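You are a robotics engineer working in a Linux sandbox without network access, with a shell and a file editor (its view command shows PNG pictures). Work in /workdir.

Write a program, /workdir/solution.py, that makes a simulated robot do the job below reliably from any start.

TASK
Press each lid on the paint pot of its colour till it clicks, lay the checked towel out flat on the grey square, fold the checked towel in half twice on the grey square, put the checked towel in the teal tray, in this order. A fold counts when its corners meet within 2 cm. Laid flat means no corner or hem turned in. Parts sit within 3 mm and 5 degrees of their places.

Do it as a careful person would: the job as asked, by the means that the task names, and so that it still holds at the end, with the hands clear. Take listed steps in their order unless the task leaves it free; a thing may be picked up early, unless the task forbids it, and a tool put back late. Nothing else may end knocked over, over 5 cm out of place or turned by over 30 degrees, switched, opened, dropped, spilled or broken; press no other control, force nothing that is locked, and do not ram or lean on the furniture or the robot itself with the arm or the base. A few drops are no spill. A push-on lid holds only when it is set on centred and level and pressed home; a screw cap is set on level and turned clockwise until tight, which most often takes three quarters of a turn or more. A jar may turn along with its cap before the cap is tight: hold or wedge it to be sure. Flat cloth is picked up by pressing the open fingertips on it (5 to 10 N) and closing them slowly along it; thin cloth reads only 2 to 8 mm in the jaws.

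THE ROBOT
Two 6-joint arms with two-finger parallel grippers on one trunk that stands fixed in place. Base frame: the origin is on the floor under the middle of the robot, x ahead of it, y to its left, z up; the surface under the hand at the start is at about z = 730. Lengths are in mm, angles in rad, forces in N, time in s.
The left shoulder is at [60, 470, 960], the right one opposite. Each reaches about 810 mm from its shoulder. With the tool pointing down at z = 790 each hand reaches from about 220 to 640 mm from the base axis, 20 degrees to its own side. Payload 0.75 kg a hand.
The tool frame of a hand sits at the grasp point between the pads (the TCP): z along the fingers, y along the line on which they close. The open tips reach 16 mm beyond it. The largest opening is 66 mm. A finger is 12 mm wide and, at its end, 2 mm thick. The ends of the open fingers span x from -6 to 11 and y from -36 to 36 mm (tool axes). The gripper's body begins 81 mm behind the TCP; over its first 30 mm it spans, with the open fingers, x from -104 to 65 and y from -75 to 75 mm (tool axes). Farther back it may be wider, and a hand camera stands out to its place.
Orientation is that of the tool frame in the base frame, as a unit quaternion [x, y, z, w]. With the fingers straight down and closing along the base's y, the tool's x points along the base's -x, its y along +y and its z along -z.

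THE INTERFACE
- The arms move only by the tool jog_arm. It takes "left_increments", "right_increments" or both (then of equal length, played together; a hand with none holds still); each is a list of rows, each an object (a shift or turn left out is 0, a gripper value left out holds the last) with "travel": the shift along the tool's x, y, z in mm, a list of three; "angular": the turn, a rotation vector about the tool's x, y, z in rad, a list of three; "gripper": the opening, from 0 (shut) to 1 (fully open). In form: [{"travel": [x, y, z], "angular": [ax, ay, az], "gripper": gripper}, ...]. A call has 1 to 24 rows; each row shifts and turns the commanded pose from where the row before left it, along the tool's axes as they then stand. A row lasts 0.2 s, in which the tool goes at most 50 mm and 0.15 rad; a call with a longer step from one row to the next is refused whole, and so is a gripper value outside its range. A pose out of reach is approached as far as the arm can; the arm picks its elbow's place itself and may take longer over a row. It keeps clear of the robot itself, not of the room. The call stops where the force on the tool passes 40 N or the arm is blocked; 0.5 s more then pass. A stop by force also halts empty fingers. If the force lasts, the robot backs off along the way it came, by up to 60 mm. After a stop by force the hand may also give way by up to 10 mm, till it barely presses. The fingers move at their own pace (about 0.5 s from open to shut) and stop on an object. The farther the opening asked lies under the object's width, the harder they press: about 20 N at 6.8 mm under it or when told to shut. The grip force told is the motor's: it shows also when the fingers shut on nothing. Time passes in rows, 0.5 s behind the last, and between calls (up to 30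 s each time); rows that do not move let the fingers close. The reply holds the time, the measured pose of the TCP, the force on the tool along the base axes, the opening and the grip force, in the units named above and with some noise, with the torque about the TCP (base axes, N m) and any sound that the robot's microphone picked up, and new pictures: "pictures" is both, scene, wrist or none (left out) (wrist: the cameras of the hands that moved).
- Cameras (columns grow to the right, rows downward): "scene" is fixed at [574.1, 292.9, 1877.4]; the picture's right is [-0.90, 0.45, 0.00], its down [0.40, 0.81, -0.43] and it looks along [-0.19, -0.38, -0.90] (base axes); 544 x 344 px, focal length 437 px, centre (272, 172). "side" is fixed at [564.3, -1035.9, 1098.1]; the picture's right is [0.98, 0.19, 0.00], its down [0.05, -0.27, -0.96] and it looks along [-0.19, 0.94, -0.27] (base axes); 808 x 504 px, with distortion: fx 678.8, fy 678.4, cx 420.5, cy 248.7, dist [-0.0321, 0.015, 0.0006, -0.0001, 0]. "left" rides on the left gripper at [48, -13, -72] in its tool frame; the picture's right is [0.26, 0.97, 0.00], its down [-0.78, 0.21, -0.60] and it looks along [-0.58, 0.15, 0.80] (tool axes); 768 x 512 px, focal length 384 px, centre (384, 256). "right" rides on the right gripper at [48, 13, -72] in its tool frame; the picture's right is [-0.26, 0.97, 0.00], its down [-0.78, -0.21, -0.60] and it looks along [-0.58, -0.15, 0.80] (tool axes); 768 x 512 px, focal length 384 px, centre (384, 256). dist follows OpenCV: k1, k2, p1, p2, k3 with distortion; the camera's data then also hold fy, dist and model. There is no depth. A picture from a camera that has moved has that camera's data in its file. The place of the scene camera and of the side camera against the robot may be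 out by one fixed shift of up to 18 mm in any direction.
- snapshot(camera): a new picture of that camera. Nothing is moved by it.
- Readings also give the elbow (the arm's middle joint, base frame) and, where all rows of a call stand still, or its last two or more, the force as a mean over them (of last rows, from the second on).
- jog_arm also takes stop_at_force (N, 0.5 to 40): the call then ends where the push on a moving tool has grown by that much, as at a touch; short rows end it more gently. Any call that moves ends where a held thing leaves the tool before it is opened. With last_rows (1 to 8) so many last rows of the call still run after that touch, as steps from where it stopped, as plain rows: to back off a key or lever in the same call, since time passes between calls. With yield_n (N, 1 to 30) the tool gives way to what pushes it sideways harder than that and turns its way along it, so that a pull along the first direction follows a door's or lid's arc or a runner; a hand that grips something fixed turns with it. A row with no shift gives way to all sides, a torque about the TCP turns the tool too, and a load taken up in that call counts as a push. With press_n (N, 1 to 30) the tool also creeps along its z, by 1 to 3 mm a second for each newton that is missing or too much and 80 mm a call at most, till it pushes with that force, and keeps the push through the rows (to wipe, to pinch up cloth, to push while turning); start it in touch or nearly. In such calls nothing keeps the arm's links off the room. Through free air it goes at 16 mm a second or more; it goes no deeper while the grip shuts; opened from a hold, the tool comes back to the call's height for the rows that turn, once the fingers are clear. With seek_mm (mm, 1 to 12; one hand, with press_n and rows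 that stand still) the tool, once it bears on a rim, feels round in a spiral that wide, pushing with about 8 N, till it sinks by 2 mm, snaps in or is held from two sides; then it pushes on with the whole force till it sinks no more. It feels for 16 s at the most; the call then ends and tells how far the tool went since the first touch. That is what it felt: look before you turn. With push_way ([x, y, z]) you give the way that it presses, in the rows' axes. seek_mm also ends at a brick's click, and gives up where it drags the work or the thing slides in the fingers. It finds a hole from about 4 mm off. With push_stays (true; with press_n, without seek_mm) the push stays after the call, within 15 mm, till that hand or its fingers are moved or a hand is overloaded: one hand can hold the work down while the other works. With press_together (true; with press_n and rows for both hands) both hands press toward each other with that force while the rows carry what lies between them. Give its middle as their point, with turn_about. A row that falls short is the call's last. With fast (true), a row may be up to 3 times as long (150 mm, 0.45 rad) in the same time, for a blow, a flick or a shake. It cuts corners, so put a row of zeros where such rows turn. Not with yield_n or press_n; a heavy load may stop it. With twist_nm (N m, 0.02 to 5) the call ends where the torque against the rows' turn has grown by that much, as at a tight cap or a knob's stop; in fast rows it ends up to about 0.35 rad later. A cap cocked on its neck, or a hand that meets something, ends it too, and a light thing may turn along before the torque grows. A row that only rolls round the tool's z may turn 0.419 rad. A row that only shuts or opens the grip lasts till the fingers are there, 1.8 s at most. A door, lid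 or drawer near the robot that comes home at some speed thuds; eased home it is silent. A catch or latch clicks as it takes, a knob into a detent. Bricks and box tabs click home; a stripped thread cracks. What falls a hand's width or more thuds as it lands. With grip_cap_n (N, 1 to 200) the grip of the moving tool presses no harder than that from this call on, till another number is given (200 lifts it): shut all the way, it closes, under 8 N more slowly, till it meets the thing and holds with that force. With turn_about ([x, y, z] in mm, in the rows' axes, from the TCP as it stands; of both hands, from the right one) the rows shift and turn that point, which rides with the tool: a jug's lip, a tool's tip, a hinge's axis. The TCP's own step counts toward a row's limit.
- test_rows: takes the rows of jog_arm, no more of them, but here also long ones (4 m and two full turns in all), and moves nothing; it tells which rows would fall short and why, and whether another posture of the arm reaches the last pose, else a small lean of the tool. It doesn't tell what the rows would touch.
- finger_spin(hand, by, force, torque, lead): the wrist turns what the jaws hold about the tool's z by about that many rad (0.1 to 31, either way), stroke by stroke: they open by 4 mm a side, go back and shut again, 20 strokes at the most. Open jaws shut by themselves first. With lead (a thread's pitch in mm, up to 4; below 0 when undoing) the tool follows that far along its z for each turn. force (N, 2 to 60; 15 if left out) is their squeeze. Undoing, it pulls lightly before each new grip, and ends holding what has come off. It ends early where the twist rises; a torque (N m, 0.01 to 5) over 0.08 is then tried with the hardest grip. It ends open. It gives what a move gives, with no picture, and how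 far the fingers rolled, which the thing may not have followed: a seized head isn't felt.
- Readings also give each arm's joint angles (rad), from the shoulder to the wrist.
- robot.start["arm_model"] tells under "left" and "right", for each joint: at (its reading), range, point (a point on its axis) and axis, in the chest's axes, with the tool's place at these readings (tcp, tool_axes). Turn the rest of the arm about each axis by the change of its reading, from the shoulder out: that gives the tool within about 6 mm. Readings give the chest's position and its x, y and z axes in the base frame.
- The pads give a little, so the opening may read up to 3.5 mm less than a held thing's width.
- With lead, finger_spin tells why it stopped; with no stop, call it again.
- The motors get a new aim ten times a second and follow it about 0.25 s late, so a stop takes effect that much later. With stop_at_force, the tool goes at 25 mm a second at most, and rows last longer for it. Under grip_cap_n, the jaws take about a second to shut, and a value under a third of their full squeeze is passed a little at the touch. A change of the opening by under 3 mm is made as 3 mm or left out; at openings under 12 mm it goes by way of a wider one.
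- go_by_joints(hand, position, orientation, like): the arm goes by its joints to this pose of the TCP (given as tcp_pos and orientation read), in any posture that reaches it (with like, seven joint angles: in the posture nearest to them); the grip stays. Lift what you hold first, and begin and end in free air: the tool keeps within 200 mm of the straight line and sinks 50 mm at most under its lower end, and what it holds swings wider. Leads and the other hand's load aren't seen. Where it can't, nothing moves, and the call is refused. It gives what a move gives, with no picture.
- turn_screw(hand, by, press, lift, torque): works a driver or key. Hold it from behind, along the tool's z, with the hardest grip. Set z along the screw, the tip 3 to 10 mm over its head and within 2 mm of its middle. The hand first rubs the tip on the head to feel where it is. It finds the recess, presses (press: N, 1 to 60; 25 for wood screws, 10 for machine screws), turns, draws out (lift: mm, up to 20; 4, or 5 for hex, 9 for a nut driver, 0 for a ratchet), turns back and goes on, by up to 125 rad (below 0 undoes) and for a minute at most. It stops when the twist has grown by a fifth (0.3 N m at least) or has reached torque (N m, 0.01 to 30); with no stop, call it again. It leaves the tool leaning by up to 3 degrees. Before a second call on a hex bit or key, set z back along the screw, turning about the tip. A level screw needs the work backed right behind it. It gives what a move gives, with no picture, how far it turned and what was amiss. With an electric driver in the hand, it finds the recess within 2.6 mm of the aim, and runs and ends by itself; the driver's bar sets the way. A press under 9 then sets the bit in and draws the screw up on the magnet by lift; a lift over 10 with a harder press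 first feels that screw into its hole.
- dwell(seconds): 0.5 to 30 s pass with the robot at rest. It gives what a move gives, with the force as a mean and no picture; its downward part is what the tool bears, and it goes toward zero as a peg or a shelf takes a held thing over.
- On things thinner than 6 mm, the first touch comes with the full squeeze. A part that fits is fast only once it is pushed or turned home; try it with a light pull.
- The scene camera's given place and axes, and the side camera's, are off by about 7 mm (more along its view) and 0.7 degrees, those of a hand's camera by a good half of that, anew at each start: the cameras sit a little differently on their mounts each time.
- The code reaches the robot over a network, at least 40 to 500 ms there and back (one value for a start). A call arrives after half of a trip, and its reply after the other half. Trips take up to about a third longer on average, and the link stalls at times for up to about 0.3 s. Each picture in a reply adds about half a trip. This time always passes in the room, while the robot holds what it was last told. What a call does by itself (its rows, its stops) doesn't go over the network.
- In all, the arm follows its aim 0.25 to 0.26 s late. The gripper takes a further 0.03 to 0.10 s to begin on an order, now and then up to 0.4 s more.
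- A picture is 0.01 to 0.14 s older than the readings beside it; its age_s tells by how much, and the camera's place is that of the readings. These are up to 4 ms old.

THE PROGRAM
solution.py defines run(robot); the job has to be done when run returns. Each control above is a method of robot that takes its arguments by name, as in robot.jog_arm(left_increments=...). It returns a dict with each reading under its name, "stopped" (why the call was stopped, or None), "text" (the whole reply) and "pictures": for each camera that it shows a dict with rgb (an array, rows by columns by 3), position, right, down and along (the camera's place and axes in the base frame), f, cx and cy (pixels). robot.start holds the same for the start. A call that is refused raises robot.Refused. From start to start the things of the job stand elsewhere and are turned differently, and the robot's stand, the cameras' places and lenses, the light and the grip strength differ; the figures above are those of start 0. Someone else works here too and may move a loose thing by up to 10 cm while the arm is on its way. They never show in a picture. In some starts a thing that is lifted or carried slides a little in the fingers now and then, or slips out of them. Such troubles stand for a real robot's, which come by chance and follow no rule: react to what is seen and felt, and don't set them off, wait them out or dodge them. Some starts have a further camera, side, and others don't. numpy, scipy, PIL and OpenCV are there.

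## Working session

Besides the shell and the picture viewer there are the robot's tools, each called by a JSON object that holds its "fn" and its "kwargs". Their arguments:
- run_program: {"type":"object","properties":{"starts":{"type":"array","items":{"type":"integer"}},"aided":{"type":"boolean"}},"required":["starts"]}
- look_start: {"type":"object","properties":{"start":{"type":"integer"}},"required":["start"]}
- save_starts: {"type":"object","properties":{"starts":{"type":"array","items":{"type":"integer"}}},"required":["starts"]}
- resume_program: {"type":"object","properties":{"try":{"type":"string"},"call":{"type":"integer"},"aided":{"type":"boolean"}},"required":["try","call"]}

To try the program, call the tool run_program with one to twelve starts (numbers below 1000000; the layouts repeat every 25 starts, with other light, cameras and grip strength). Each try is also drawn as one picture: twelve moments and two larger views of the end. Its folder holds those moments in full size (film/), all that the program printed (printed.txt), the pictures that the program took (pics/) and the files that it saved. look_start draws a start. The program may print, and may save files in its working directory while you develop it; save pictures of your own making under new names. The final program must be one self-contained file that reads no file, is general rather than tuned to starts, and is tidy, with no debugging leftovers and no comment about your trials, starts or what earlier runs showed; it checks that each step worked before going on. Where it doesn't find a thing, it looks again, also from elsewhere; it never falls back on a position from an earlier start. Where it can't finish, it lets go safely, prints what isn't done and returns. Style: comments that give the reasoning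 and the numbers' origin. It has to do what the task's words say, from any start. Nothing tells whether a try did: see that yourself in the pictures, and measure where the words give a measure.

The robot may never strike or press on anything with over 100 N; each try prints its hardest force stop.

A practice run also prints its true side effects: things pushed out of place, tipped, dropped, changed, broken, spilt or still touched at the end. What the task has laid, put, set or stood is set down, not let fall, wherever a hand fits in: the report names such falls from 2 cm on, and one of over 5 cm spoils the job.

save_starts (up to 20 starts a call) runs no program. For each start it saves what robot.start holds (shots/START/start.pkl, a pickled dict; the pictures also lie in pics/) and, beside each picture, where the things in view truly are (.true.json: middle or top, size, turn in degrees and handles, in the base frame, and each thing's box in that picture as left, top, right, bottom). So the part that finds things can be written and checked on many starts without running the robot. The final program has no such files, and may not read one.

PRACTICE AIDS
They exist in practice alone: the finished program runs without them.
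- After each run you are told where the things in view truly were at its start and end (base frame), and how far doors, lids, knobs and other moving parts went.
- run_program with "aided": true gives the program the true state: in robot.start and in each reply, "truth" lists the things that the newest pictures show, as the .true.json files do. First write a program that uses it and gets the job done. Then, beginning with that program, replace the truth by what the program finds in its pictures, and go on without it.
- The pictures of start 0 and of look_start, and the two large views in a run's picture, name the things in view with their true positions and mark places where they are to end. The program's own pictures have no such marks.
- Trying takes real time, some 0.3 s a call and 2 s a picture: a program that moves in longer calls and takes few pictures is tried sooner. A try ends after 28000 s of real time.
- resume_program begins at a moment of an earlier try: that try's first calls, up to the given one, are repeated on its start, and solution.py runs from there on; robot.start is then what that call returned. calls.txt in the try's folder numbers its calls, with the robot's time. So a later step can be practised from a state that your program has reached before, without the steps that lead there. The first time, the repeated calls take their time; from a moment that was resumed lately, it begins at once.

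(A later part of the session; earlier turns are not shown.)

```bash
cd /workdir; cat src/h_job.py src/i_main.py
```

```text
# ---------------------------------------------------------------- spreading, folding and putting away

ROUNDS = 30
RUN = 290  # how far the hands must go to lay the towel's width without slack
LANE = 95.0  # x, from the square's corner, of the line that the towel is drawn out along
# Where a hand looks for the towel: x and y from the square's corner, and yaw; the right hand looks right of y = -100.
SEARCHES = [(90, -60, -60), (150, 250, 0), (250, -200, 0), (100, -380, 0), (330, 350, 0)]
# The towel's outline after no, one and two folds, and in the tray: its sides, by how much these may be
# shorter and longer, and how far it may stray from its corners and from straight sides. A neat towel
# measures within 7 mm on all of these; a corner or hem that is turned in or sticks out makes 15 or more.
Shape = namedtuple("Shape", "size shorter longer dent wave")
FLAT, HALF = Shape(TOWEL, 13, 10, 16, 15), Shape(TOWEL / (2, 1), 12, 14, 16, 15)
QUARTER, STORED = Shape(TOWEL / 2, 9, 13, 16, 12), Shape(TOWEL / 2, 16, 18, 20, 16)


class Towel(Hands):
    """The towel's part of the job.

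    Cloth is always laid by letting it hang and then dragging it while the hands sink. As its lowest
    edge touches down they sink by only 2 in 5, since a steeper descent tucks that edge under.
    """

    def __init__(self, rig):
        super().__init__(rig)
        self.moved = False  # off the lids
        self.last_grip, self.laid_near, self.lays, self.pulls = None, None, 0, 0  # of the spreading so far
        self.steps_done = 0  # of laying flat, folding, folding again and putting away

    def run(self):
        """Look, and do the step that the towel's shape calls for; after one that went wrong, spread it afresh."""
        self.find_tray()
        outline, tried = self.find(), 0
        for _ in range(ROUNDS):
            where = 150, 230
            if tried == 3 and self.has_shape(outline, STORED) and self.tray.outside(outline.edge).max() < 0:
                self.steps_done = 4
                return
            if tried >= 2 and self.lies_as(outline, QUARTER):
                self.steps_done = tried = 3
                self.put_away(outline)
                where = self.tray.middle - self.rig.corner
            elif tried >= 1 and self.lies_as(outline, HALF):
                self.steps_done = tried = 2
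                self.fold_across(outline)
                where = 130, 130
            elif self.lies_as(outline, FLAT):
                self.steps_done = tried = 1
                self.laid_near, self.lays, self.pulls = None, 0, 0
                self.fold_lengthwise(outline)
            else:
                self.steps_done = tried = 0
                self.spread(outline)
            self.let_go()
            truth_towel(self.rig, 'step%d' % tried)
            outline = self.find(where)
        raise Unfinished("the towel does not come out neatly")

    def find(self, where=None):
        """The towel's whole outline with the hands clear of it, looking first where it is expected."""
        for x, y, yaw in ([] if where is None else [(*where, 0)]) + SEARCHES:
            stored = self.tray.outside(self.spot(x, y)) < -50
            arm, other = (self.right, self.left) if y < -100 or stored else (self.left, self.right)
            self.park(other)
            outline = self.outline(arm, self.spot(x, y), yaw)
            if outline.found:
                return outline
        raise Unfinished("the towel is not to be seen")

    def find_tray(self):
        self.park(self.right)
        if self.rig.scene_corner is not None:
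            self.tray = find_tray(self.rig.overview(), self.rig.corner) or self.tray
        for x, y in ((330, -170), (250, -50), (330, -300)):
            if self.tray is None:
                self.tray = find_tray(self.view_of(self.right, self.spot(x, y), 450, 0), self.rig.corner)
        if self.tray is None:
            raise Unfinished("the tray is not to be seen")
        say('TRAY', self.tray[0] - self.rig.corner, bearing(self.tray[1]))

    def has_shape(self, outline, shape):
        corners, dent, wave = outline.quadrangle()
        off = np.linalg.norm(np.roll(corners, -1, 0) - corners, axis=1) - np.tile(sorted(shape.size)[::-1], 2)
        place = outline.edge - self.rig.corner
        if abs(off).max() < 60: say('SHAPE', shape.size, 'off', off, 'dent %.1f wave %.1f area %.2f' % (dent, wave, outline.area / shape.size.prod()), place.min(0), place.max(0))
        return -shape.shorter < off.min() and off.max() < shape.longer and dent < shape.dent and wave < shape.wave

    def lies_as(self, outline, shape):
        """Whether the towel has this shape and lies on the square."""
        place = outline.edge - self.rig.corner
        return self.has_shape(outline, shape) and place.min() > -2 and np.all(place < SQUARE + 2)

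    def margin(self):
        """y for the towel's right hem: on the square, and clear of the tray, which may jut onto it."""
        return next((y for y in range(22, 150, 4)
                     if self.tray.outside(self.rig.corner + np.linspace((0, y), (320, y), 30)).min() > 15), 150)

    @staticmethod
    def reaches(arm, tip):
        return arm.distance(tip.point + 45 * tip.inward) < REACH + 12

    def bring_near(self, outline, point):
        """Drag the towel by the least that brings point within the right hand's reach, but not onto the tray or off the counter."""
        shifts = np.mgrid[-120:41:5, -180:1:5].reshape(2, -1).T
        edges = outline.edge[::10] + shifts[:, None]
        faults = (3 * (self.right.distance(point + shifts) - REACH + 10), 10 - self.tray.outside(edges).min(1),
                  self.rig.corner[0] - 30 - edges[..., 0].min(1))
        self.drag(outline, shifts[(np.linalg.norm(shifts, axis=1) + 3 * np.maximum(faults, 0).sum(0)).argmin()].astype(float))

    def plan_lay(self, away, gap, full):
        """For a lay away from the robot or towards it: the right hand's start and end, and the left's bearing from it.

        Where the tray or the right arm's reach leave no room for the whole run, a slanting lay may have it.
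        """
        corner, best = self.rig.corner, (np.inf,)
        ends = corner + np.mgrid[0:401:8, -100:201:8].reshape(2, -1).T
        for line, run in product(range(65, 116, 5), range(full, 179, -20)):
            side = heading(line)
            way = across(side) * (-1 if away else 1)
            lefts, starts = ends + gap * side, ends - run * way
            towel = ends[:, None] + [a * side + b * way for a in (-30, gap + 30) for b in (36, -239)]
            right_hem = ends[:, None] - 30 * side - np.outer(np.arange(-36, run - 20, 20), way)
            faults = (self.right.distance(ends) - REACH, self.left.distance(lefts) - REACH,
                      self.right.distance(starts) - HIGH_REACH,
                      265 - np.minimum(ends, lefts)[:, 0],  # any nearer, and the hands would meet the robot's bench
                      max(200, corner[0] - 35) - np.minimum(starts, starts + gap * side)[:, 0],  # the cloth hangs clear of it
                      # The hand leans near the tray, so that the roots of its fingers have to clear the rim too.
                      42 - self.tray.outside(ends), 35 - self.tray.outside(ends - (20, 30)),
                      8 - self.tray.outside(right_hem).min(1))
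            off_square = np.maximum(corner + 10 - towel, 0).max(1).sum(1)
            costs = (10 * np.maximum(faults, 0).sum(0) + full - run + 1.5 * abs(line - 90) + 0.3 * off_square
                     + 0.1 * self.right.distance(towel[:, :2]).max(1))
            k = costs.argmin()
            if costs[k] < best[0]:
                best = costs[k], starts[k] - corner, ends[k] - corner, line
        return best[1:]

    # ---- spreading

    def take_to_square(self):
        """Take the towel off a lid, if that has not been done yet; tells whether it was taken now."""
        if self.moved:
            return False
        self.find_tray()
        for _ in range(4):
            if not self.moved:
                self.draw_out(self.find())
                self.let_go()
        self.park(self.left)
        return True

    def spread(self, outline):
        """One move towards a flat towel: pull it straight if it is nearly so, lay it by a hem if one shows, else bare one."""
        hems = [(right, left) for right, left in outline.checks.whole_hems() if unit(left.point - right.point)[1] > 0.3]
        say('HEMS', round(outline.area / TOWEL.prod(), 2), len(hems), 'pulls', self.pulls, 'lays', self.lays)
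        if self.has_shape(outline, FLAT):
            say('DRAG')
            self.drag(outline, self.rig.corner + (15, self.margin()) - outline.edge.min(0))
        elif len(hems) == 2 and outline.area > 0.78 * TOWEL.prod() and self.pulls < 4:
            self.pulls += 1
            self.pull_straight(*hems)
        elif hems and self.lays < 4:
            # The hem that was held last may be caught in a fold.
            right, left = min(hems, key=lambda hem: self.is_near(*hem) == self.laid_near)
            way = unit(left.point - right.point)
            if not self.reaches(self.right, right):
                say('NEAR')
                self.lays += 0.5
                self.bring_near(outline, right.point + 45 * right.inward)
                return
            self.last_grip, self.pulls, self.lays = None, 0, self.lays + 1
            self.park(self.right)
            if self.take(self.left, left, -way) and self.take(self.right, right, way):
                self.lay_by_hem(self.is_near(right, left))
        else:
            self.pulls, self.lays = 0, 0
            if self.draw_out(outline) and self.show_ears() and self.take_ear():
                self.lay_by_hem(True)

    @staticmethod
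    def is_near(right, left):
        """Whether a hem is on the robot's side of the cloth."""
        return (right.inward + left.inward) @ across(left.point - right.point) < 0

    def draw_out(self, outline):
        """The left hand hangs the towel from a tip and lays it along the lane; it then still holds that tip.

        The corner that is farthest from the grip hangs lowest, and so trails and comes to lie free.
        Tells whether the tip is likely to be a corner itself: one that the stripes prove, or one that trailed.
        """
        def merit(tip):
            far = 0.0 if last_grip is None else norm(tip.point - last_grip) / 300
            return (far - tip.error / 10 - self.left.lean_for(at(tip.point, TABLE)) / 60
                    - (self.tray.outside(tip.point) < 30))

        last_grip, self.last_grip = self.last_grip, None
        tips = sorted(outline.handles(), key=merit)
        near = [tip for tip in tips if self.reaches(self.left, tip)]
        if not near:
            self.park(self.left)
            tips = [tip for tip in tips if self.reaches(self.right, tip)]
            if tips and self.take(self.right, tips[-1]) and self.lift(150):
                self.carry({self.right: -90}, [(LANE, -100, 250), (*self.in_reach(LANE, 100, (0, -1)), 30)])
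            return False
        self.park(self.right)
        if not (self.take(self.left, near[-1]) and self.lift(160)):
            return False
        first = -150 - self.rig.corner[1]  # as far to the right as the arm reaches up there
        last = min(505, self.in_reach(LANE, 300, (0, -1))[1] + 335)
        way = {self.left: -90}
        # Hung from a corner the towel is up to 430 long, from elsewhere down to 300.
        if not (self.carry(way, [(LANE, first + 100, 455), (LANE, first, 435)], step=35)
                and self.carry(way, [(LANE, first + 400, 285), (LANE, last - 15, 110), (LANE, last, 25)])):
            return False
        self.last_grip, self.moved = self.left.tip[:2], True
        truth_towel(self.rig, 'drawn')
        return last_grip is not None or isinstance(near[-1], Corner)

    def show_ears(self):
        """The right hand takes the trailing corner too, and the towel is laid folded along the line between the two.

        If that is a diagonal, the other two corners then stick out towards the robot. The right hand holds on.
        """
        held = self.left.tip[:2]
        outline = self.outline(self.right, self.spot(LANE, held[1] - self.rig.corner[1] - 370), 70, 380, 1)
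        tips = [tip for tip in outline.handles() if self.reaches(self.right, tip) and norm(tip.point - held) > 250]
        if not tips or not self.take(self.right, max(tips, key=lambda tip: norm(tip.point - held) - 4 * tip.error)):
            return False
        self.last_grip = None
        if not self.carry({self.right: 90, self.left: -90}, [(LANE, 75, 265)], self.gap() - 15):
            return False
        gap = self.stretch() - 10
        start, end, line = self.plan_lay(True, gap, RUN)
        say('EARS', start, end, line)
        # The two flaps hang up to 230 low.
        if not self.carry({self.right: line, self.left: line + 180},
                          [(*start, 245), (*(0.65 * start + 0.35 * end), 180), (*end, 9)], gap, 20):
            return False
        self.smooth_down({self.left: 15 * heading(line)})
        return True

    def take_ear(self):
        """The left hand takes the ear that shares a long hem with the corner in the right hand.

        If the other ear's flap lies across that hem it would be left hanging over it: so it is folded back first.
        """
        held, line = self.right.tip[:2], unit((self.left.tip - self.right.tip)[:2])
        for first in (True, False):
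            outline = self.outline(self.left, held + 190 * line + 100 * across(line), most=1)
            truth_towel(self.rig, 'ears')
            checks = outline.checks
            ears = [tip for tip in outline.handles() if (tip.point - held) @ across(line) > 50]
            # From the grip, the far end of the long hem lies 360 mm off and that of the short one 245; less with creases.
            longs = [tip for tip in ears if (norm(tip.point - held) > 250 and unit(held - tip.point) @ tip.along > 0.8
                                             if isinstance(tip, Corner) else 300 < norm(tip.point - held) < 390)]
            shorts = [tip for tip in ears if isinstance(tip, Corner) and unit(held - tip.point) @ tip.side > 0.8]
            long = min(longs, key=lambda tip: tip.error, default=None)
            say('EAR', first, [(int(norm(t.point - held)), type(t).__name__, isinstance(t, Corner) and bool(checks.on_top(t))) for t in longs], [(int(norm(t.point - held)), bool(checks.on_top(t))) for t in shorts])
            free = isinstance(long, Corner) and checks.on_top(long)
            if first and shorts and not free and (long is None or checks.on_top(shorts[0])):
                if not self.take(self.left, shorts[0]):
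                    return False
                here, there = self.left.tip[:2] - self.rig.corner, held + 205 * line - 50 * across(line) - self.rig.corner
                self.carry({self.left: bearing(shorts[0].inward)},
                           [(*(0.8 * here + 0.2 * there), 70), (*(0.4 * here + 0.6 * there), 90), (*there, 35)])
                self.let_go(self.left)
            elif long is not None:
                way = unit(held - long.point)
                self.twist[self.right] += wrap(bearing(line) - bearing(-way))
                return self.take(self.left, long, long.along if isinstance(long, Corner) else way)
            else:
                break
        return False

    def lay_by_hem(self, near):
        """Hang the towel from both ends of a long hem and lay it out, with the same face up as the hem has now.

        The pleats run along the hem; slanting ones would leave ridges across the towel. Beyond them a strip
        hangs down, which the drag would tuck under: so the hands stay above it, and come down backwards.
        """
        self.laid_near = near
        if not (self.lift(120) and self.carry({self.right: 90, self.left: -90}, [(140, 75, 300)], min(self.gap() - 10, 290))):
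            return
        gap = self.stretch()
        truth_towel(self.rig, 'hem')
        start, end, line = self.plan_lay(not near, gap, RUN + 30)
        ways, way = {self.right: line, self.left: line + 180}, unit(end - start)
        back, farther = VARIANT(), max(0, round(norm(end - start)) - RUN)
        end = end - (JAWS / 2 + farther) * way
        say('LAY', near, start, end, line, 'back', back, 'farther', farther)
        # The other hem hangs 220 low under the hands, and a little lower between them.
        if (self.carry(ways, [(*start, 245), (*(start + 75 * way), 205), (*(end + back * way), 34)], gap, 20)
                and self.carry(ways, [(*end, 7)], gap, 10)):
            truth_towel(self.rig, 'laid')
            self.smooth_down({self.left: JAWS / 2 * way + 2 * heading(line),
                              self.right: JAWS / 2 * way - 2 * heading(line)}, farther)

    def pull_straight(self, first, second):
        """The right hand pins the shorter diagonal and the left draws its other end out, till no slack is left in it."""
        (pin, end), (other, _) = sorted(((first[0], second[1]), (second[0], first[1])),
                                        key=lambda ends: norm(ends[1].point - ends[0].point))
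        way, slack = unit(end.point - pin.point), norm(TOWEL) - norm(end.point - pin.point)
        # Both press close to their corners, so as to be outside any fold.
        point = self.rig.corner + self.in_reach(*(pin.point + 32 * pin.inward - self.rig.corner),
                                                unit(other.point - pin.point))
        say('PULL', point - self.rig.corner, end.point - self.rig.corner, 'slack', slack, 'other', norm(TOWEL) - norm(other.point - _.point))
        options = [(abs(lean) + abs(yaw) / 10, tool(self.right.bearing(point) + yaw, lean))
                   for lean in range(-48, 49, 4) for yaw in range(-150, 151, 30)]
        self.touch(self.right, point, self.rig.best_axes(self.right, at(point, TABLE), options), 14, 9, 2)
        self.rig.press(self.right, [{}], 9, push_stays=True)
        self.slide(self.left, end.point + 32 * end.inward, (max(slack, 0) + 6) * way, 14, 2)
        self.withdraw(self.right)

    # ---- folding

    @staticmethod
    def ends(outline):
        """The right and the left short side of the towel's outline, each as its near and its far corner."""
        corners = outline.quadrangle()[0]
        sides = sorted((corners[[1, 2]], corners[[3, 0]]), key=lambda side: side[:, 1].sum())
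        return [side[side[:, 0].argsort()] for side in sides]

    def pinch_along(self, arm, point, way):
        """Raise a pleat at point, along way as nearly as the arm's reach allows."""
        axes = self.rig.best_axes(arm, at(point, TABLE), [(abs(lean) + 2 * abs(twist), tool(way + twist, lean))
                                                          for lean in range(-48, 49, 3) for twist in range(-24, 25, 8)])
        return any(self.pinch(arm, point, axes, way, opening) for opening in (JAWS, 58, 64))

    def fold_lengthwise(self, outline):
        """Lift the towel by its long middle line, so that both halves hang alike, and lay it down doubled."""
        def middles():
            right, left = (side.mean(0) for side in self.ends(outline))
            way = unit(left - right)
            say('HALFWAY', [(outline.checks.halfway(p, across(way)) - p) @ across(way) for p in (right + 35 * way, left - 35 * way)])
            return [outline.checks.halfway(point, across(way)) - 3.5 * across(way)
                    for point in (right + 35 * way, left - 35 * way)]

        right, left = middles()
        if self.right.distance(right) > REACH + 12:
            self.bring_near(outline, right)
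            outline = self.find((130, 210))
            right, left = middles()
        ways = {self.right: 90, self.left: -90}
        self.park(self.right)
        if not (self.pinch_along(self.left, left, bearing(right - left))
                and self.pinch_along(self.right, right, bearing(left - right)) and self.lift(140)):
            return
        truth_towel(self.rig, 'hanging')
        y, gap = self.margin() + 35, self.gap()
        start = self.in_reach(310, y, (-1, 0), HIGH_REACH)[0]
        end = max(55, 268 - self.rig.corner[0])  # any nearer, and the hands would meet the robot's bench
        # Less the pleat in the jaws, each half hangs 115 low.
        if self.carry(ways, [(start, y, 132), (start + 0.52 * (end - start), y, 80), (end, y, 9)], gap, 15):
            self.rig.grip(self.twist, 14)  # the pleat would stay standing: push it over
            self.rig.move({arm: (arm.tip + (-22, 0, 2), arm.pose()[1]) for arm in self.twist}, step=12)
            self.withdraw(*ways)

    def fold_across(self, outline):
        """Take the left end of the doubled towel over to its right end; held off its middle, it would roll up."""
        right, left = (side.mean(0) for side in self.ends(outline))
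        way = unit(right - left)
        self.park(self.right)
        if not self.pinch_edge(self.left, left - (5, 0), way, 44, 5):  # the soft arm creeps outward as it presses
            return
        start = self.left.tip[:2] - self.rig.corner
        end = start + (norm(right - left) - 2 * 46) * way  # as far inside the one end as the pinch was inside the other
        arc = [(*(start + share * (end - start)), height) for share, height in ((0.15, 80), (0.5, 140), (0.8, 90), (1, 22))]
        if self.carry({self.left: bearing(way)}, arc, step=18):
            self.let_go(opening=30)
            truth_towel(self.rig, 'hooked')
            self.unhook(self.left, self.rig.corner + end - 32 * way, way, OPEN)

    # ---- putting away

    def put_away(self, outline):
        """Draw the folded towel into the tray by the corner where its own four meet, so that these cannot part."""
        right, left = self.ends(outline)
        way = unit(left.mean(0) - right.mean(0))
        edge = right[1] + 28 * unit(right[0] - right[1])
        place = edge + 48 * way - self.rig.corner
        shift = self.in_reach(*place, (-0.3, -0.95), 622) - place  # for this pinch the right hand must be nearly upright
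        if shift.any():
            edge = edge + self.slide(self.left, np.mean([right, left], (0, 1)), shift, OPEN, 4)
        self.park(self.left)
        self.find_tray()
        if not any(self.pinch_edge(self.right, edge, way, depth, 7) for depth in (48, 54)):
            return
        truth_towel(self.rig, 'pinched3')
        middle, along = self.tray.middle - self.rig.corner, self.tray.way
        # In the end the pinch lies 40 mm beyond the towel's middle and 50 to its right; the towel trails
        # aslant behind it. At 130 mm up, the side that droops from the pinch clears the rim.
        start, end = self.right.tip[:2] - self.rig.corner, middle - 40 * across(along) - 48 * along
        back = 0.5 * across(along) + 0.87 * along
        if (self.carry({self.right: bearing(way)}, [(*start, 60), (*(0.85 * start + 0.15 * end), 125)], step=18)
                and self.carry({self.right: bearing(along)},
                               [(*(end + 150 * back), 130), (*(end + 50 * back), 70), (*end, 22)], step=15)):
            self.let_go(opening=44)
            truth_towel(self.rig, 'released')
            self.unhook(self.right, self.rig.corner + end + 12 * along, -along, 56, TRAY_FLOOR)


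# ---------------------------------------------------------------- the job

TOWEL_STEPS = ["lay the towel flat", "fold it in half", "fold it again", "put it in the tray"]


def run(robot):
    rig = Rig(robot)
    towel, lids = Towel(rig), None
    try:
        calibrate(rig)
        save_state(rig)
        lids = Lids(rig, towel)
        lids.run()
        say('LIDS DONE')
        towel.run()
        print("Done: the lids are on, and the towel lies folded in the tray.")
    except (Unfinished, robot.Refused) as reason:
        say('UNFINISHED', reason)
        steps = ["press on the %s lid" % colour for colour in PAINTS if lids is None or colour not in lids.closed]
        print("Stopped, since %s. Not done: %s." % (reason, "; ".join(steps + TOWEL_STEPS[towel.steps_done:])))
    if lids is not None:
        towel.let_go()
        lids.let_go()
        for arm in (rig.left, rig.right):
            towel.park(arm)
```

```bash
cd /workdir; cat src/f_clothsee.py src/f_clothsee2.py src/f_tray.py
```

```text
# ---------------------------------------------------------------- seeing the towel

TOWEL = vec(275.0, 395.0)
CLOTH_Z = TABLE + 2  # the top of one layer
CELL = 1.5  # of the towel's map


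def stripes_in(rgb, white):
    """The towel's red checks: more red than green, but as much blue as green, unlike wood or paint."""
    red, green, blue = np.moveaxis(np.log((rgb + 2) / white), -1, 0)
    return (red - green > 0.1) & (abs(green - blue) < 0.3 * (red - green) + 0.06) & (red > -1.5)


def disc(radius):
    size = 2 * int(round(radius / CELL)) + 1
    return cv2.getStructuringElement(cv2.MORPH_ELLIPSE, (size, size))


def morph(mask, operation, radius):
    return cv2.morphologyEx(mask.astype(np.uint8), operation, disc(radius)) > 0


class Tip(namedtuple("Tip", "point inward angle")):
    """A convex corner of the outline, which may well be just a fold."""

    @property
    def error(self):
        """A rank below that of any corner that the stripes prove; the squarer, the better."""
        return 8 + abs(self.angle - 80) / 15


class Outline:
    """The towel's outline on the counter: what is cloth in all the views that show it."""

    def __init__(self, views, corner, tray):
        self.low, high = corner + (-70, -470), corner + SQUARE + (15, 15)
        self.cells = View.cells(self.low, high, CELL, CLOTH_Z)
        place = self.cells[..., :2] - corner
        self.dark = np.all((place > 5) & (place < SQUARE - 5), 2) | (tray.outside(self.cells) < -10)  # the ground
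        self.seen, self.stripes, bare = (np.zeros(self.dark.shape, bool) for _ in range(3))
        self.redness = np.zeros(self.dark.shape)
        for view in views:
            view.classes = view.classes or self.classify(view)
            cloth, stripes, seen, redness = view.classes
            self.redness = np.where(self.seen, self.redness, redness)
            self.seen |= seen
            self.stripes |= stripes
            bare |= seen & ~cloth
        labels, count = ndimage.label(morph(self.seen & ~bare, cv2.MORPH_OPEN, 3))
        red = np.bincount(labels[self.stripes], minlength=count + 2)[1:]
        self.found = red.max() * CELL ** 2 > 300
        self.mask = ndimage.binary_fill_holes(labels == 1 + red.argmax()) & self.found
        self.area = self.mask.sum() * CELL ** 2
        self.points = self.cells[self.mask][:, :2]
        self.edge = self.trace_edge() if self.found else np.zeros((0, 2))

    def classify(self, view):
        """Which cells a view shows as cloth, as stripe, and at all.

        The towel's white is warmer than the square's grey by 0.2 in log(red / blue), in shadow too,
        and than the tray by more. From the white counter it hardly differs: there the stripes must tell.
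        """
        rgb = view.sample(cv2.GaussianBlur(view.rgb.astype(np.float32), (0, 0), 0.7), self.cells) + 2
        rays = self.cells - view.position
        seen = (view.sample(view.free, self.cells) > 0.99) & (-rays[..., 2] > 0.5 * np.linalg.norm(rays, axis=2))
        stripes = morph(stripes_in(rgb, view.white) & seen, cv2.MORPH_OPEN, 1.5)
        checks = morph(stripes, cv2.MORPH_CLOSE, 24)
        between = checks & ~morph(stripes, cv2.MORPH_DILATE, 3) & seen
        if between.sum() < 30:
            return stripes, stripes, seen, 0.0
        warmth, level = np.log(rgb[..., 0] / rgb[..., 2]), rgb[..., 0]
        warm = (warmth > np.median(warmth[between]) - 0.1) & (level > 0.3 * np.median(level[between]))
        near = morph(checks, cv2.MORPH_DILATE, 45)
        redness = np.log(rgb[..., 0] / rgb[..., 1])
        redness = (redness - np.median(redness[between])) * (stripes_in(rgb, view.white) | self.dark)
        return np.where(self.dark, warm & near, morph(checks, cv2.MORPH_DILATE, 5)) & seen, stripes, seen, redness

    def trace_edge(self):
        """The outline as points 1 mm apart, anticlockwise."""
        contours, _ = cv2.findContours(self.mask.astype(np.uint8), cv2.RETR_EXTERNAL, cv2.CHAIN_APPROX_NONE)
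        edge = self.low + CELL * max(contours, key=len)[:, 0, ::-1]
        edge = ndimage.gaussian_filter1d(edge, 1.5, axis=0, mode="wrap")
        length = np.r_[0, np.cumsum(np.linalg.norm(np.diff(edge, axis=0), axis=1))]
        edge = np.column_stack([np.interp(np.arange(0, length[-1]), length, edge[:, k]) for k in (0, 1)])
        return edge if cv2.contourArea(edge.astype(np.float32), True) > 0 else edge[::-1]

    def value(self, image, points):
        index = np.round((np.asarray(points)[..., :2] - self.low) / CELL).astype(int)
        index = np.clip(index, 0, np.array(image.shape) - 1)
        return image[index[..., 0], index[..., 1]]

    def covers(self, points):
        return self.value(self.mask, points)

    @cached_property
    def checks(self):
        return Checks(self)

    def beyond(self, ignore):
        """A point just past the longest stretch where the towel runs out of the views, or None.

        Stretches near the points to ignore are left out.
        """
        unseen = morph(~self.seen, cv2.MORPH_OPEN, 3)
        border = self.mask & morph(unseen, cv2.MORPH_DILATE, 7)
        for point in ignore:
            border &= np.linalg.norm(self.cells[..., :2] - point[:2], axis=2) > 150
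        labels, count = ndimage.label(border)
        if not count:
            return None
        longest = labels == 1 + np.bincount(labels.ravel())[1:].argmax()
        return self.cells[morph(longest, cv2.MORPH_DILATE, 90) & unseen][:, :2].mean(0)

    def tips(self, span=35):
        """The outline's convex corners, where they are in full view."""
        if len(self.edge) < 4 * span:
            return []
        back, ahead = (np.roll(self.edge, k, 0) - self.edge for k in (span, -span))
        first = np.degrees(np.arctan2(ahead[:, 1], ahead[:, 0]))
        angle = (np.degrees(np.arctan2(back[:, 1], back[:, 0])) - first) % 360
        sharpest = (angle == ndimage.minimum_filter1d(angle, span, mode="wrap")) & (angle < 140)
        clear = morph(self.seen, cv2.MORPH_ERODE, 6)
        return [Tip(self.edge[k], heading(first[k] + angle[k] / 2), angle[k])
                for k in np.flatnonzero(sharpest) if self.value(clear, self.edge[k])]

    def handles(self):
        """The true corners, and the tips that are not among them."""
        corners = self.checks.corners
        return corners + [tip for tip in self.tips() if all(norm(tip.point - corner.point) > 25 for corner in corners)]

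    def quadrangle(self):
        """Four lines fitted to the outline: their corners, and how far the outline strays from corners and lines.

        The corners run anticlockwise and begin with a long side.
        """
        corners = cv2.boxPoints(cv2.minAreaRect(self.edge.astype(np.float32))).astype(float)
        if cv2.contourArea(corners.astype(np.float32), True) < 0:
            corners = corners[::-1]
        if norm(corners[1] - corners[0]) < norm(corners[2] - corners[1]):
            corners = np.roll(corners, 1, 0)
        sides = np.roll(corners, -1, 0) - corners
        nearest = np.argmin([(self.edge - c) @ across(unit(side)) for c, side in zip(corners, sides)], 0)
        normals, offsets, wave = [], [], 0.0
        for k, (corner, side) in enumerate(zip(corners, sides)):
            share = (self.edge - corner) @ side / (side @ side)
            points = self.edge[(nearest == k) & (abs(share - 0.5) < 0.5 - 25 / norm(side))]
            if len(points) < 10:
                return corners, np.inf, np.inf
            line = cv2.fitLine(points.astype(np.float32), cv2.DIST_L1, 0, 0.01, 0.01).ravel()
            normals.append(across(line[:2]))
            offsets.append(normals[-1] @ line[2:])
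            wave = max(wave, abs(points @ normals[-1] - offsets[-1]).max())
        corners = np.array([np.linalg.lstsq([normals[k - 1], normals[k]], [offsets[k - 1], offsets[k]])[0] for k in range(4)])
        return corners, max(np.linalg.norm(self.edge - corner, axis=1).min() for corner in corners), wave
# ---------------------------------------------------------------- reading the towel's checks

PITCH = 39.5
# How far the stripes run on past their last crossing, at the one end or the other. At the short hems this
# differs from the long ones: so the stripes tell a corner from a fold, and a corner's two hems apart.
AT_SHORT_HEM, AT_LONG_HEM = vec(7.2, 34), vec(14.7, 24.5)


class Corner(namedtuple("Corner", "point along side hem error")):
    """A true corner of the towel, with the directions of its long and its short hem.

    hem holds a point for each stripe as far as the long hem lies open; error is by how much the margins are off.
    """

    @property
    def inward(self):
        return unit(self.along + self.side)


class Checks:
    """The crossings of the stripes in a map of the towel, and what they tell of its top layer."""

    def __init__(self, outline):
        self.outline = outline
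        # log(red / green) is 0 for the white, 0.16 for a stripe and 0.9 for a crossing, in sun and shadow alike.
        redness = ndimage.gaussian_filter(outline.redness * morph(outline.mask, cv2.MORPH_DILATE, 4), 0.7)
        self.stripes = redness > 0.08
        labels, count = ndimage.label(redness > 0.45)
        large = 1 + np.flatnonzero(np.bincount(labels.ravel(), minlength=count + 1)[1:] * CELL ** 2 > 20)
        self.points = outline.low + CELL * np.reshape(ndimage.center_of_mass(redness, labels, large), (-1, 2))
        self.links = [[other for other in self.points if self.linked(point, other)] for point in self.points]

    def linked(self, first, second):
        """Whether a stripe, straight or a little bowed, joins two crossings."""
        step, share = second - first, np.linspace(0.15, 0.85, 15)[:, None]
        return 22 < norm(step) < 48 and any(
            self.outline.value(self.stripes, first + share * (step + bow * (1 - share) * across(step))).all()
            for bow in (0, -0.3, 0.3))

    def nearest(self, point):
        return np.linalg.norm(self.points - point, axis=1).argmin()

    def row(self, point, way):
        """The crossings from point on along one stripe."""
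        row = [point]
        while len(row) < 10:
            ahead = [other for other in self.links[self.nearest(row[-1])] if unit(other - row[-1]) @ way > 0.93]
            if not ahead:
                break
            way = unit(ahead[0] - row[-1])
            row.append(ahead[0])
        return np.array(row)

    def margin(self, point, way):
        """How far the stripe runs on from a crossing; very far if its end is hidden."""
        path = point + np.outer(np.arange(0, 46, 0.5), way)
        band = self.outline.value(self.stripes, path[:, None] + np.outer((-2, 0, 2), across(way))).any(1)
        end = np.r_[band, False].argmin() / 2
        return end if self.outline.value(self.outline.seen, point + (end + 4) * way) else 99.0

    def hem(self, point, along, side):
        """The ends of the stripes along a long hem, as far as these go on ending alike."""
        row = self.row(point, along)
        ways = [-side] + [across(unit(step)) * np.sign(along @ across(side)) for step in np.diff(row, axis=0)]
        margins = np.array([self.margin(*pair) for pair in zip(row, ways)])
        count = 1 + np.flatnonzero(abs(margins - margins[0]) < 7).max()
        return (row + margins[0] * np.array(ways))[:count]

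    @cached_property
    def corners(self):
        """The true corners that lie open on the counter, the surest first."""
        found = []
        for point, links in zip(self.points, self.links):
            for first, second in permutations(links, 2):
                along, side = unit(first - point), unit(second - point)
                if abs(along @ side) > 0.35:
                    continue
                short, long = (vec(self.margin(point, -way), self.margin(other, -way))
                               for way, other in ((along, second), (side, first)))
                error = sum(abs(margins[:, None] - true).mean(0).min()
                            for margins, true in ((short, AT_SHORT_HEM), (long, AT_LONG_HEM)))
                tip = point - short.mean() * along - long.mean() * side
                outside = [tip + length * a - 12 * b for a, b in permutations((along, side)) for length in (0, 15, 30)]
                if error < 7 and not self.outline.covers(outside).any():
                    found.append(Corner(tip, along, side, self.hem(point, along, side), error))
        found.sort(key=lambda corner: corner.error - 9 * (len(corner.hem) > 7))  # a short hem has only 7 stripes
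        return [corner for k, corner in enumerate(found)
                if all(norm(corner.point - other.point) > 25 for other in found[:k])]

    def on_top(self, corner):
        """Whether a corner's long hem is seen to run on over other cloth."""
        return self.outline.covers(corner.hem - 14 * corner.side).any()

    def whole_hems(self):
        """The long hems that lie open from corner to corner, each as its right and its left end."""
        hems = []
        for corner in self.corners:
            if len(corner.hem) >= 9:
                way = unit(corner.hem[-1] - corner.hem[-3])
                end = corner.hem[-1] + way * (TOWEL[1] - norm(corner.hem[0] - corner.point) - PITCH * (len(corner.hem) - 1))
                ends = [other for other in self.corners + [tip for tip in self.outline.tips() if tip.angle > 55]
                        if norm(other.point - end) < 22]
                if ends and all(norm(corner.point - other.point) > 25 for hem in hems for other in hem):
                    hems.append(sorted((corner, ends[0]), key=lambda tip: tip.point[1]))
        return hems

    def halfway(self, guess, way):
        """guess, moved along way to where there is as much cloth on the one side as on the other."""
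        point = self.points[self.nearest(guess)]
        rows = [self.row(point, side * way) for side in (1, -1)]
        ahead, behind = (PITCH * len(row) + AT_LONG_HEM[abs(AT_LONG_HEM - self.margin(row[-1], side * way)).argmin()]
                         for row, side in zip(rows, (1, -1)))
        whole = abs(ahead + behind - 8 * PITCH - AT_LONG_HEM.sum()) < 1
        return guess + whole * ((point - guess) @ way + (ahead - behind) / 2) * way
# ---------------------------------------------------------------- seeing the tray

TRAY, TRAY_RIM, TRAY_FLOOR = vec(215.0, 280.0), 25.0, 4.0  # its size, and heights over the counter


class Tray(namedtuple("Tray", "middle way")):
    """The tray's middle, and the direction of its length towards the left."""

    def outside(self, points):
        """How far points lie outside the rim; negative inside it."""
        return np.max(abs((points[..., :2] - self.middle) @ np.array([across(self.way), self.way]).T) - TRAY / 2, -1)


def find_tray(view, corner):
    """The tray, or None; corner is the square's as this view has it.

    The rim's rectangle is placed to take in most teal and least else, so part of the tray may be hidden.
    """
    cell, low = 3.0, corner + (-60, -560)
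    rgb, seen = view.from_above(low, corner + (SILL - 20, SQUARE[1]), cell, TABLE + TRAY_RIM - 5)  # the sill hides more
    hue, chroma = hue_chroma(rgb, view.white)
    teal = (abs(wrap(hue - 190)) < 16) & (chroma > 0.3 * (rgb / view.white).max(2)) & seen
    votes = (teal - 0.5 * (seen & ~teal)).astype(np.float32)
    offsets = cell * (np.indices((121, 121)).transpose(1, 2, 0) - 60)
    best = 0.25 * TRAY.prod() / cell ** 2, None
    for angle in range(0, 180, 2):
        way = heading(angle)
        inside = (abs(offsets @ way) < TRAY[1] / 2) & (abs(offsets @ across(way)) < TRAY[0] / 2)
        score = cv2.filter2D(votes, -1, inside.astype(np.float32), borderType=cv2.BORDER_CONSTANT)
        if score.max() > best[0]:
            best = score.max(), Tray(low + cell * vec(*np.unravel_index(score.argmax(), score.shape)), way)
    return best[1]
```

```bash
cd /workdir; cat src/c_square.py; cat lib.py seq.py; cat dev/both.py
```

```text
# ---------------------------------------------------------------- the grey square and calibration

def rim_score(image, seen):
    """For each cell, how well the square's rim fits with its near right corner there.

    The square is blue-grey and the counter around it half as bright again.
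    The image has cells of 2 mm.
    """
    level = np.log(cv2.GaussianBlur(image, (0, 0), 0.8).mean(2) + 5)
    colour = np.log(cv2.GaussianBlur(image / white_of(image[seen]), (0, 0), 1.5) + 0.02)
    blue, green = colour[..., 2] - colour[..., 0], colour[..., 1] - colour[..., 0]
    grey = seen & (blue > 0.06) & (blue < 0.45) & (green < 0.25)
    size = (SQUARE / 2).astype(int)
    score = np.zeros(level.shape)
    for axis, inward in ((0, 1), (1, 1), (1, -1)):  # the far rim lies in the wall's shadow
        inner, outer = (np.roll(level, -k * inward, axis) for k in (3, -3))
        rim = np.roll(grey, -3 * inward, axis) & np.roll(seen, 3 * inward, axis) & (outer - inner > 0.25)
        length = size[1 - axis]
        total = ndimage.uniform_filter1d(rim.astype(float), length, 1 - axis, mode="constant",
                                         origin=-(length // 2)) * length
        score += total if inward > 0 else ndimage.shift(total, (0, -size[1]), order=0)
    return cv2.GaussianBlur(score, (0, 0), 1.5)


def find_square(view):
    """The square's near right corner in a picture of the whole counter, or None."""
    low = vec(50, -500)
    score = rim_score(*view.from_above(low, (900, 900), 2.0))
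    best = np.unravel_index(np.argmax(score), score.shape)
    return low + 2.0 * np.array(best) if score[best] > 80 else None


def grid_points(view, corner):
    """Points on the square's faint grid lines, and the lines' directions, in pixels."""
    pixels = view.pixels()
    rays = view.rays(pixels)
    place = view.on_plane(pixels, TABLE) - corner
    usable = view.free & np.all((place > 0) & (place < SQUARE), 2)
    usable &= rays[..., 2] < -0.35 * np.linalg.norm(rays, axis=2)  # too flat a view blurs the lines
    smooth = cv2.GaussianBlur(view.rgb.astype(np.float32), (0, 0), 2) + 3
    blue, level = np.log(smooth[..., 2] / smooth[..., 0]), np.log(smooth.mean(2))
    if usable.sum() < 5000:
        return np.zeros((0, 2)), np.zeros((0, 2))
    sample = usable & (blue >= np.percentile(blue[usable], 70))  # the towel is never the bluer of the two
    usable &= (abs(blue - np.median(blue[sample])) < 0.09) & (abs(level - np.median(level[sample])) < 0.4)
    usable = cv2.erode(cv2.morphologyEx(usable.astype(np.uint8), cv2.MORPH_CLOSE, np.ones((5, 5))),
                       np.ones((11, 11))) > 0
    if usable.sum() < 3000:
        return np.zeros((0, 2)), np.zeros((0, 2))

    # A bright line is a crest: curved down across itself, with no slope at its middle.
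    light = cv2.GaussianBlur(np.log(view.rgb.astype(np.float32).mean(2) + 5), (0, 0), 1.3)
    du, dv = (cv2.Sobel(light, -1, *order) / 8 for order in ((1, 0), (0, 1)))
    uu, uv, vv = (cv2.Sobel(d, -1, *order) / 8 for d, order in ((du, (1, 0)), (du, (0, 1)), (dv, (0, 1))))
    crest = np.maximum(np.hypot((uu - vv) / 2, uv) - (uu + vv) / 2, 0)
    angle = 0.5 * np.arctan2(cv2.GaussianBlur(-uv * crest, (0, 0), 2.5),
                             cv2.GaussianBlur((vv - uu) / 2 * crest, (0, 0), 2.5))
    nu, nv = np.cos(angle), np.sin(angle)
    bend = -(uu * nu * nu + 2 * uv * nu * nv + vv * nv * nv)
    offset = (du * nu + dv * nv) / np.maximum(bend, 1e-9)
    on_line = usable & (bend > 3.7 * np.median(abs(uu[usable]))) & (abs(offset) < 0.6)  # 2.5 times the grain
    _, labels, stats, _ = cv2.connectedComponentsWithStats(on_line.astype(np.uint8))
    on_line &= (stats[:, 2:4].max(1) >= 10)[labels]
    normal = np.column_stack([nu[on_line], nv[on_line]])
    points = pixels[on_line] + offset[on_line, None] * normal
    every = max(1, len(points) // 1500)
    return points[::every], (normal[:, ::-1] * (-1, 1))[::every]


def grid_pose(view, corner, search):
    """The camera's pose as the grid shows it, or None; with search, from a guess that is degrees off.

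    The grid repeats, so the position is the one nearest to the view's own.
    """
    points, along = grid_points(view, corner)
    if len(points) < 300:
        return None

    def spread(rays, spin):  # where rays meet the table, per mm of the camera's height
        rays = rays @ turn(spin).T
        return rays[:, :2] / -rays[:, 2:]

    rays, still = view.rays(points), np.zeros(3)
    height = view.position[2] - TABLE
    way = spread(view.rays(points + along), still) - spread(rays, still)
    which = np.arange(len(points)), (abs(way[:, 0]) > abs(way[:, 1])).astype(int)  # the coordinate a line fixes
    if min(np.bincount(which[1], minlength=2)) < 80:
        return None
    pixel = height * np.linalg.norm(spread(view.rays(points + along[:, ::-1] * (1, -1)), still)
                                    - spread(rays, still), axis=1)
    guess = np.r_[still, height, view.position[:2] - corner - GRID_START]
    if search:
        # The right turn and height make the lines periodic, wherever they lie.
        best, heights, fixed = 0.0, height + np.arange(-16, 17, max(2.0, 0.02 * height)), which[1][::4]
        angles = np.radians(np.arange(-10.5, 11, 1.5))
        for spin in np.stack(np.meshgrid(angles, angles, angles), -1).reshape(-1, 3):
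            lines = spread(rays[::4], spin)[np.arange(len(fixed)), fixed]
            waves = np.exp((2j * np.pi / GRID * np.outer(heights, lines)).astype(np.complex64))
            sums = np.column_stack([waves[:, fixed == k].sum(1) for k in (0, 1)])
            strength = abs(sums).sum(1)
            if strength.max() > best:
                best, k = strength.max(), strength.argmax()
                guess = np.r_[spin, heights[k], -np.angle(sums[k]) * GRID / (2 * np.pi)]

    def misses(x):
        return wrap((spread(rays, x[:3]) * x[3] + x[4:])[which], GRID) / pixel

    for tolerance in (4.0, 1.5, 0.6):
        guess = least_squares(misses, guess, loss="cauchy", f_scale=tolerance, x_scale=[0.01] * 3 + [1] * 3).x
    if np.mean(abs(misses(guess)) < 1) < 0.75:
        return None
    xy = view.position[:2] + wrap(guess[4:] + corner + GRID_START - view.position[:2], GRID)
    return at(xy, TABLE + guess[3]), turn(guess[:3]) @ view.axes


def count_squares(view, corner):
    """How many mm of whole grid squares a view's position is out by, told by the square's rim; or None."""
    low = corner - 160
    score = rim_score(*view.from_above(low, corner + SQUARE + 160, 2.0))
    steps = [vec(i, j) * GRID for i in range(-2, 3) for j in range(-2, 3)]
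    scores = [score[tuple(((corner + s - low) / 2).round().astype(int))] for s in steps]
    second, best = np.argsort(scores)[-2:]
    return steps[best] if scores[best] > scores[second] + 12 else None


def calibrate(rig):
    """Find the square, then both arms' errors from their cameras' views of its grid.

    The poses differ in stretch, height, lean and roll, so that each joint's error shows by itself.
    """
    rig.corner = find_square(View(rig.robot.start["pictures"]["scene"]))
    if rig.corner is None:
        rig.move({rig.left: rig.left.reaching(vec(300, 470, 1050))})
        rig.corner = find_square(rig.overview())
    rig.scene_corner = rig.corner
    if rig.corner is None:
        rig.corner = find_square(rig.look(rig.left))
    if rig.corner is None:
        raise Unfinished("the grey square is not to be seen")
    tours = {  # from the square's corner: x, y, height; then yaw and extra lean
        rig.left: [(110, 200, 250, -90, 0), (220, 140, 70, -40, 15), (300, 300, 80, -130, 0),
                   (110, 250, 70, 20, 0), (150, 400, 260, -20, -20)],
        rig.right: [(90, -60, 230, 80, 0), (120, 50, 110, 10, 0), (230, 20, 140, 140, 0),
                    (110, -170, 280, 75, 20), (200, -160, 190, 95, 0)]}
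    for arm, tour in tours.items():
        for x, y, height, yaw, lean in tour + tour[:3]:
            if len(arm.sightings) == len(tour):
                break
            tip = at(rig.corner + (x, y), TABLE + height)
            rig.move({arm: (tip, tool(yaw, arm.lean_for(tip) + lean, arm.bearing(tip)))}, width=OPEN)
            view = rig.look(arm)
            found = grid_pose(view, rig.corner, search=len(arm.sightings) < 3)
            if found is None:
                continue
            if not arm.sightings:
                view.position, view.axes = found
                slip = count_squares(view, rig.corner)
                if slip is None:
                    continue
                found = view.position - at(slip, 0), view.axes
                if arm is rig.left:  # this arm tells better than the scene camera where the square is
                    moved = (arm.camera(view.reading)[0] - found[0])[:2]
                    rig.corner, found = rig.corner + moved, (found[0] + at(moved, 0), found[1])
            arm.calibrate(view.reading, *found)
            say('cal', arm.name, rig.corner, np.degrees(arm.error[:9]), arm.error[9:], 'pred', view.position - found[0], np.degrees(rotvec(view.axes @ found[1].T)))
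        if len(arm.sightings) < 3:
            raise Unfinished("the %s hand's camera does not make out the square's grid" % arm.name)


import glob,pickle,os,numpy as np,cv2
for _p in sorted(glob.glob('/workdir/src/*.py')): exec(compile(open(_p).read(),_p,'exec'))
np.set_printoptions(precision=1,suppress=True,linewidth=220)
say=print
def trace(*a): pass
from mont import mont
from truth import truth
def start(s): return pickle.load(open(f'/workdir/shots/{s}/start.pkl','rb'))
def loadview(f):
    d=pickle.load(open(f,'rb'));rgb=cv2.imdecode(d['png'],1)[...,::-1].copy()
    v=View(dict(rgb=rgb,f=383.7,cx=384,cy=256,position=d['position'],right=d['axes'][:,0],down=d['axes'][:,1],along=d['axes'][:,2]))
    v.free=np.unpackbits(d['free']).reshape(rgb.shape[:2])>0
    for k in('tip','hand_axes','width','reading','corner','truth'): setattr(v,k,d[k])
    return v
exec(open('/workdir/dev/show.py').read())

def outlines(run,key=None,nth=0):
    """(name, Outline) for each outline of a run, or the nth after each log line with key."""
    import re
    for d in sorted(glob.glob(f'/workdir/runs/{run}*')):
        if not os.path.exists(d+'/log.txt'): continue
        vs={int(re.search(r'v(\d+)_',f).group(1)):f for f in glob.glob(d+'/v*.pkl')}; looks=[]; want=-1 if key else 0
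        for l in open(d+'/log.txt'):
            if key and re.search(key,l): want=nth
            if l.startswith('STATE'): corner=np.array(eval(l.split(' ',2)[2])['corner'])
            if l.startswith('TRAY'): n=[float(x) for x in re.findall(r'-?\d+\.?\d*',l)]; tray=Tray(corner+n[:2],heading(n[2]))
            if '/look ' in l:
                n=int(l.split()[0][1:]); looks=looks+[n] if 'view_of' in l else []
            if l.startswith('OUTLINE'):
                if want==0:
                    views=[loadview(vs[n]) for n in looks if n in vs]
                    if views: o=Outline(views,views[0].corner,tray); o.corner=views[0].corner; yield d[14:]+':'+l.split()[1],o
                if key: want-=1
                looks=[]
def sheet(ims,cols,f='/workdir/tmp/m.png',scale=1):
    ims=[cv2.resize(i,None,fx=scale,fy=scale,interpolation=cv2.INTER_AREA) for i in ims]; rows=[]
    for k in range(0,len(ims),cols):
        h=max(i.shape[0] for i in ims[k:k+cols]); rows.append(np.hstack([np.pad(i,((0,h-i.shape[0]),(0,4),(0,0))) for i in ims[k:k+cols]]))
    w=max(r.shape[1] for r in rows); cv2.imwrite(f,np.vstack([np.pad(r,((0,2),(0,w-r.shape[1]),(0,0))) for r in rows]))

def at_hems(run,pick=None):
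    """(name, Outline, line) for the outline before each HEMS line."""
    import re
    for d in sorted(glob.glob(f'/workdir/runs/{run}*')):
        vs={int(re.search(r'v(\d+)_',f).group(1)):f for f in glob.glob(d+'/v*.pkl')}; looks=[]
        for l in open(d+'/log.txt'):
            if l.startswith('STATE'): corner=np.array(eval(l.split(' ',2)[2])['corner'])
            if l.startswith('TRAY'): n=[float(x) for x in re.findall(r'-?\d+\.?\d*',l)]; tray=Tray(corner+n[:2],heading(n[2]))
            if '/look ' in l:
                n=int(l.split()[0][1:]); looks=looks+[n] if 'view_of' in l else []
            if l.startswith('OUTLINE'): last,looks=looks,[]; name=d[14:].replace('_start','s')+':'+l.split()[1]
            if l.startswith('HEMS') and (pick is None or pick(name,l)):
                views=[loadview(vs[n]) for n in last if n in vs]; o=Outline(views,corner,tray); o.corner=corner; o.tray=tray; yield name,o,l

def load_outline(e):
    vs=[loadview(f) for f in e['files']]; o=Outline(vs,e['corner'],Tray(*e['tray'])); o.views=vs; o.corner=e['corner']; o.C=e['C']; return o
def cached(f):
    for n,d in pickle.load(open(f,'rb')).items():
        o=Outline.__new__(Outline); o.__dict__=d; yield n,o
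def draw_checks(o,name='',truth=True):
    ch=Checks(o); img=cv2.resize(o.img[...,::-1],None,fx=2,fy=2); px=lambda p:tuple(((np.asarray(p)[:2]-o.low)/CELL*2+0.5)[::-1].astype(int).tolist())
    for p,ls in zip(ch.points,ch.links):
        for q in ls: cv2.line(img,px(p),px(q),(120,60,0),1)
    for c in ch.corners:
        cv2.polylines(img,[np.array([px(p) for p in [c.point,*c.hem]])],False,(0,200,0),4); cv2.circle(img,px(c.point),8,(255,0,0),-1); cv2.putText(img,'%.0f'%c.error,px(c.point+35*c.inward),0,1.1,(255,0,0),3)
    for a,b in ch.whole_hems(): cv2.line(img,px(a.point+20*a.inward),px(b.point+20*b.inward),(255,0,255),3)
    if truth and o.C is not None:
        for k,c in enumerate(o.C): cv2.putText(img,str(k),(px(c)[0]-8,px(c)[1]+8),0,0.9,(0,255,255),2)
    cv2.putText(img,name,(3,22),0,0.9,(0,255,255),2); return img
import sys,glob,re
# compact story of each start of a run
for d in sorted(glob.glob(f'/workdir/runs/{sys.argv[1]}_start*')):
    if len(sys.argv)>2 and d.split('start')[1] not in sys.argv[2].split(','): continue
    out=[]; t=0; n=0
    for l in open(d+'/log.txt'):
        m=re.search(r't=(\d+)/',l)
        if m: t=m.group(1)
        w=l.split()
        if not w: continue
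        if w[0]=='OUTLINE': n=w[1]
        if w[0]=='HEMS': out.append(f'\n  t{t} #{n} a{w[1]} h{w[2]}:')
        if w[0]=='TIP': out.append(('C' if 'Corner' in l else 'T')+('h' if 'hem' in l else ''))
        if w[0]=='PINCH': out.append(f'{w[1][0].upper()}{w[-2]}')
        if w[0]=='TAUT': out.append('taut'+w[1])
        if w[0]=='EARS': out.append('EARS')
        if w[0]=='EAR': out.append(f'#{n}'+l[4:].strip().replace('True','1').replace('False','0').replace("'Corner'",'C').replace("'Tip'",'T').replace(', ',','))
        if w[0]=='LAY': out.append('LAY'+('near' if w[1]=='True' else 'far')+' b%s f%s'%(w[-3],w[-1]))
        if w[0]=='PULL': out.append('PULL %.0f/%.0f'%(float(w[-3]),float(w[-1])))
        if w[0] in('DRAG','NEAR','UNFINISHED','ALLDONE'): out.append(l.strip()[:60])
        if w[0]=='HALFWAY': out.append(f'\n  t{t} #{n} FOLD')
        if w[0]=='PAIRS': out.append(l[6:].strip().replace(', ',','))
        if 'STOP' in l and 'left the tool' not in l and 'touch' not in l: out.append('[STOP %s]'%l.split('STOP')[1].strip()[:25])
        if ' TOWEL ' in l and w[2] in('step0',): out.append('->'+l.split(']]')[1].split()[0])
    print(d.split('/')[-1],' '.join(out))
_lr=Lids.run
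def lr(self):
    try: _lr(self)
    except Unfinished as e: say('LIDS FAILED',e); print('LIDS FAILED',e)
Lids.run=lr
```

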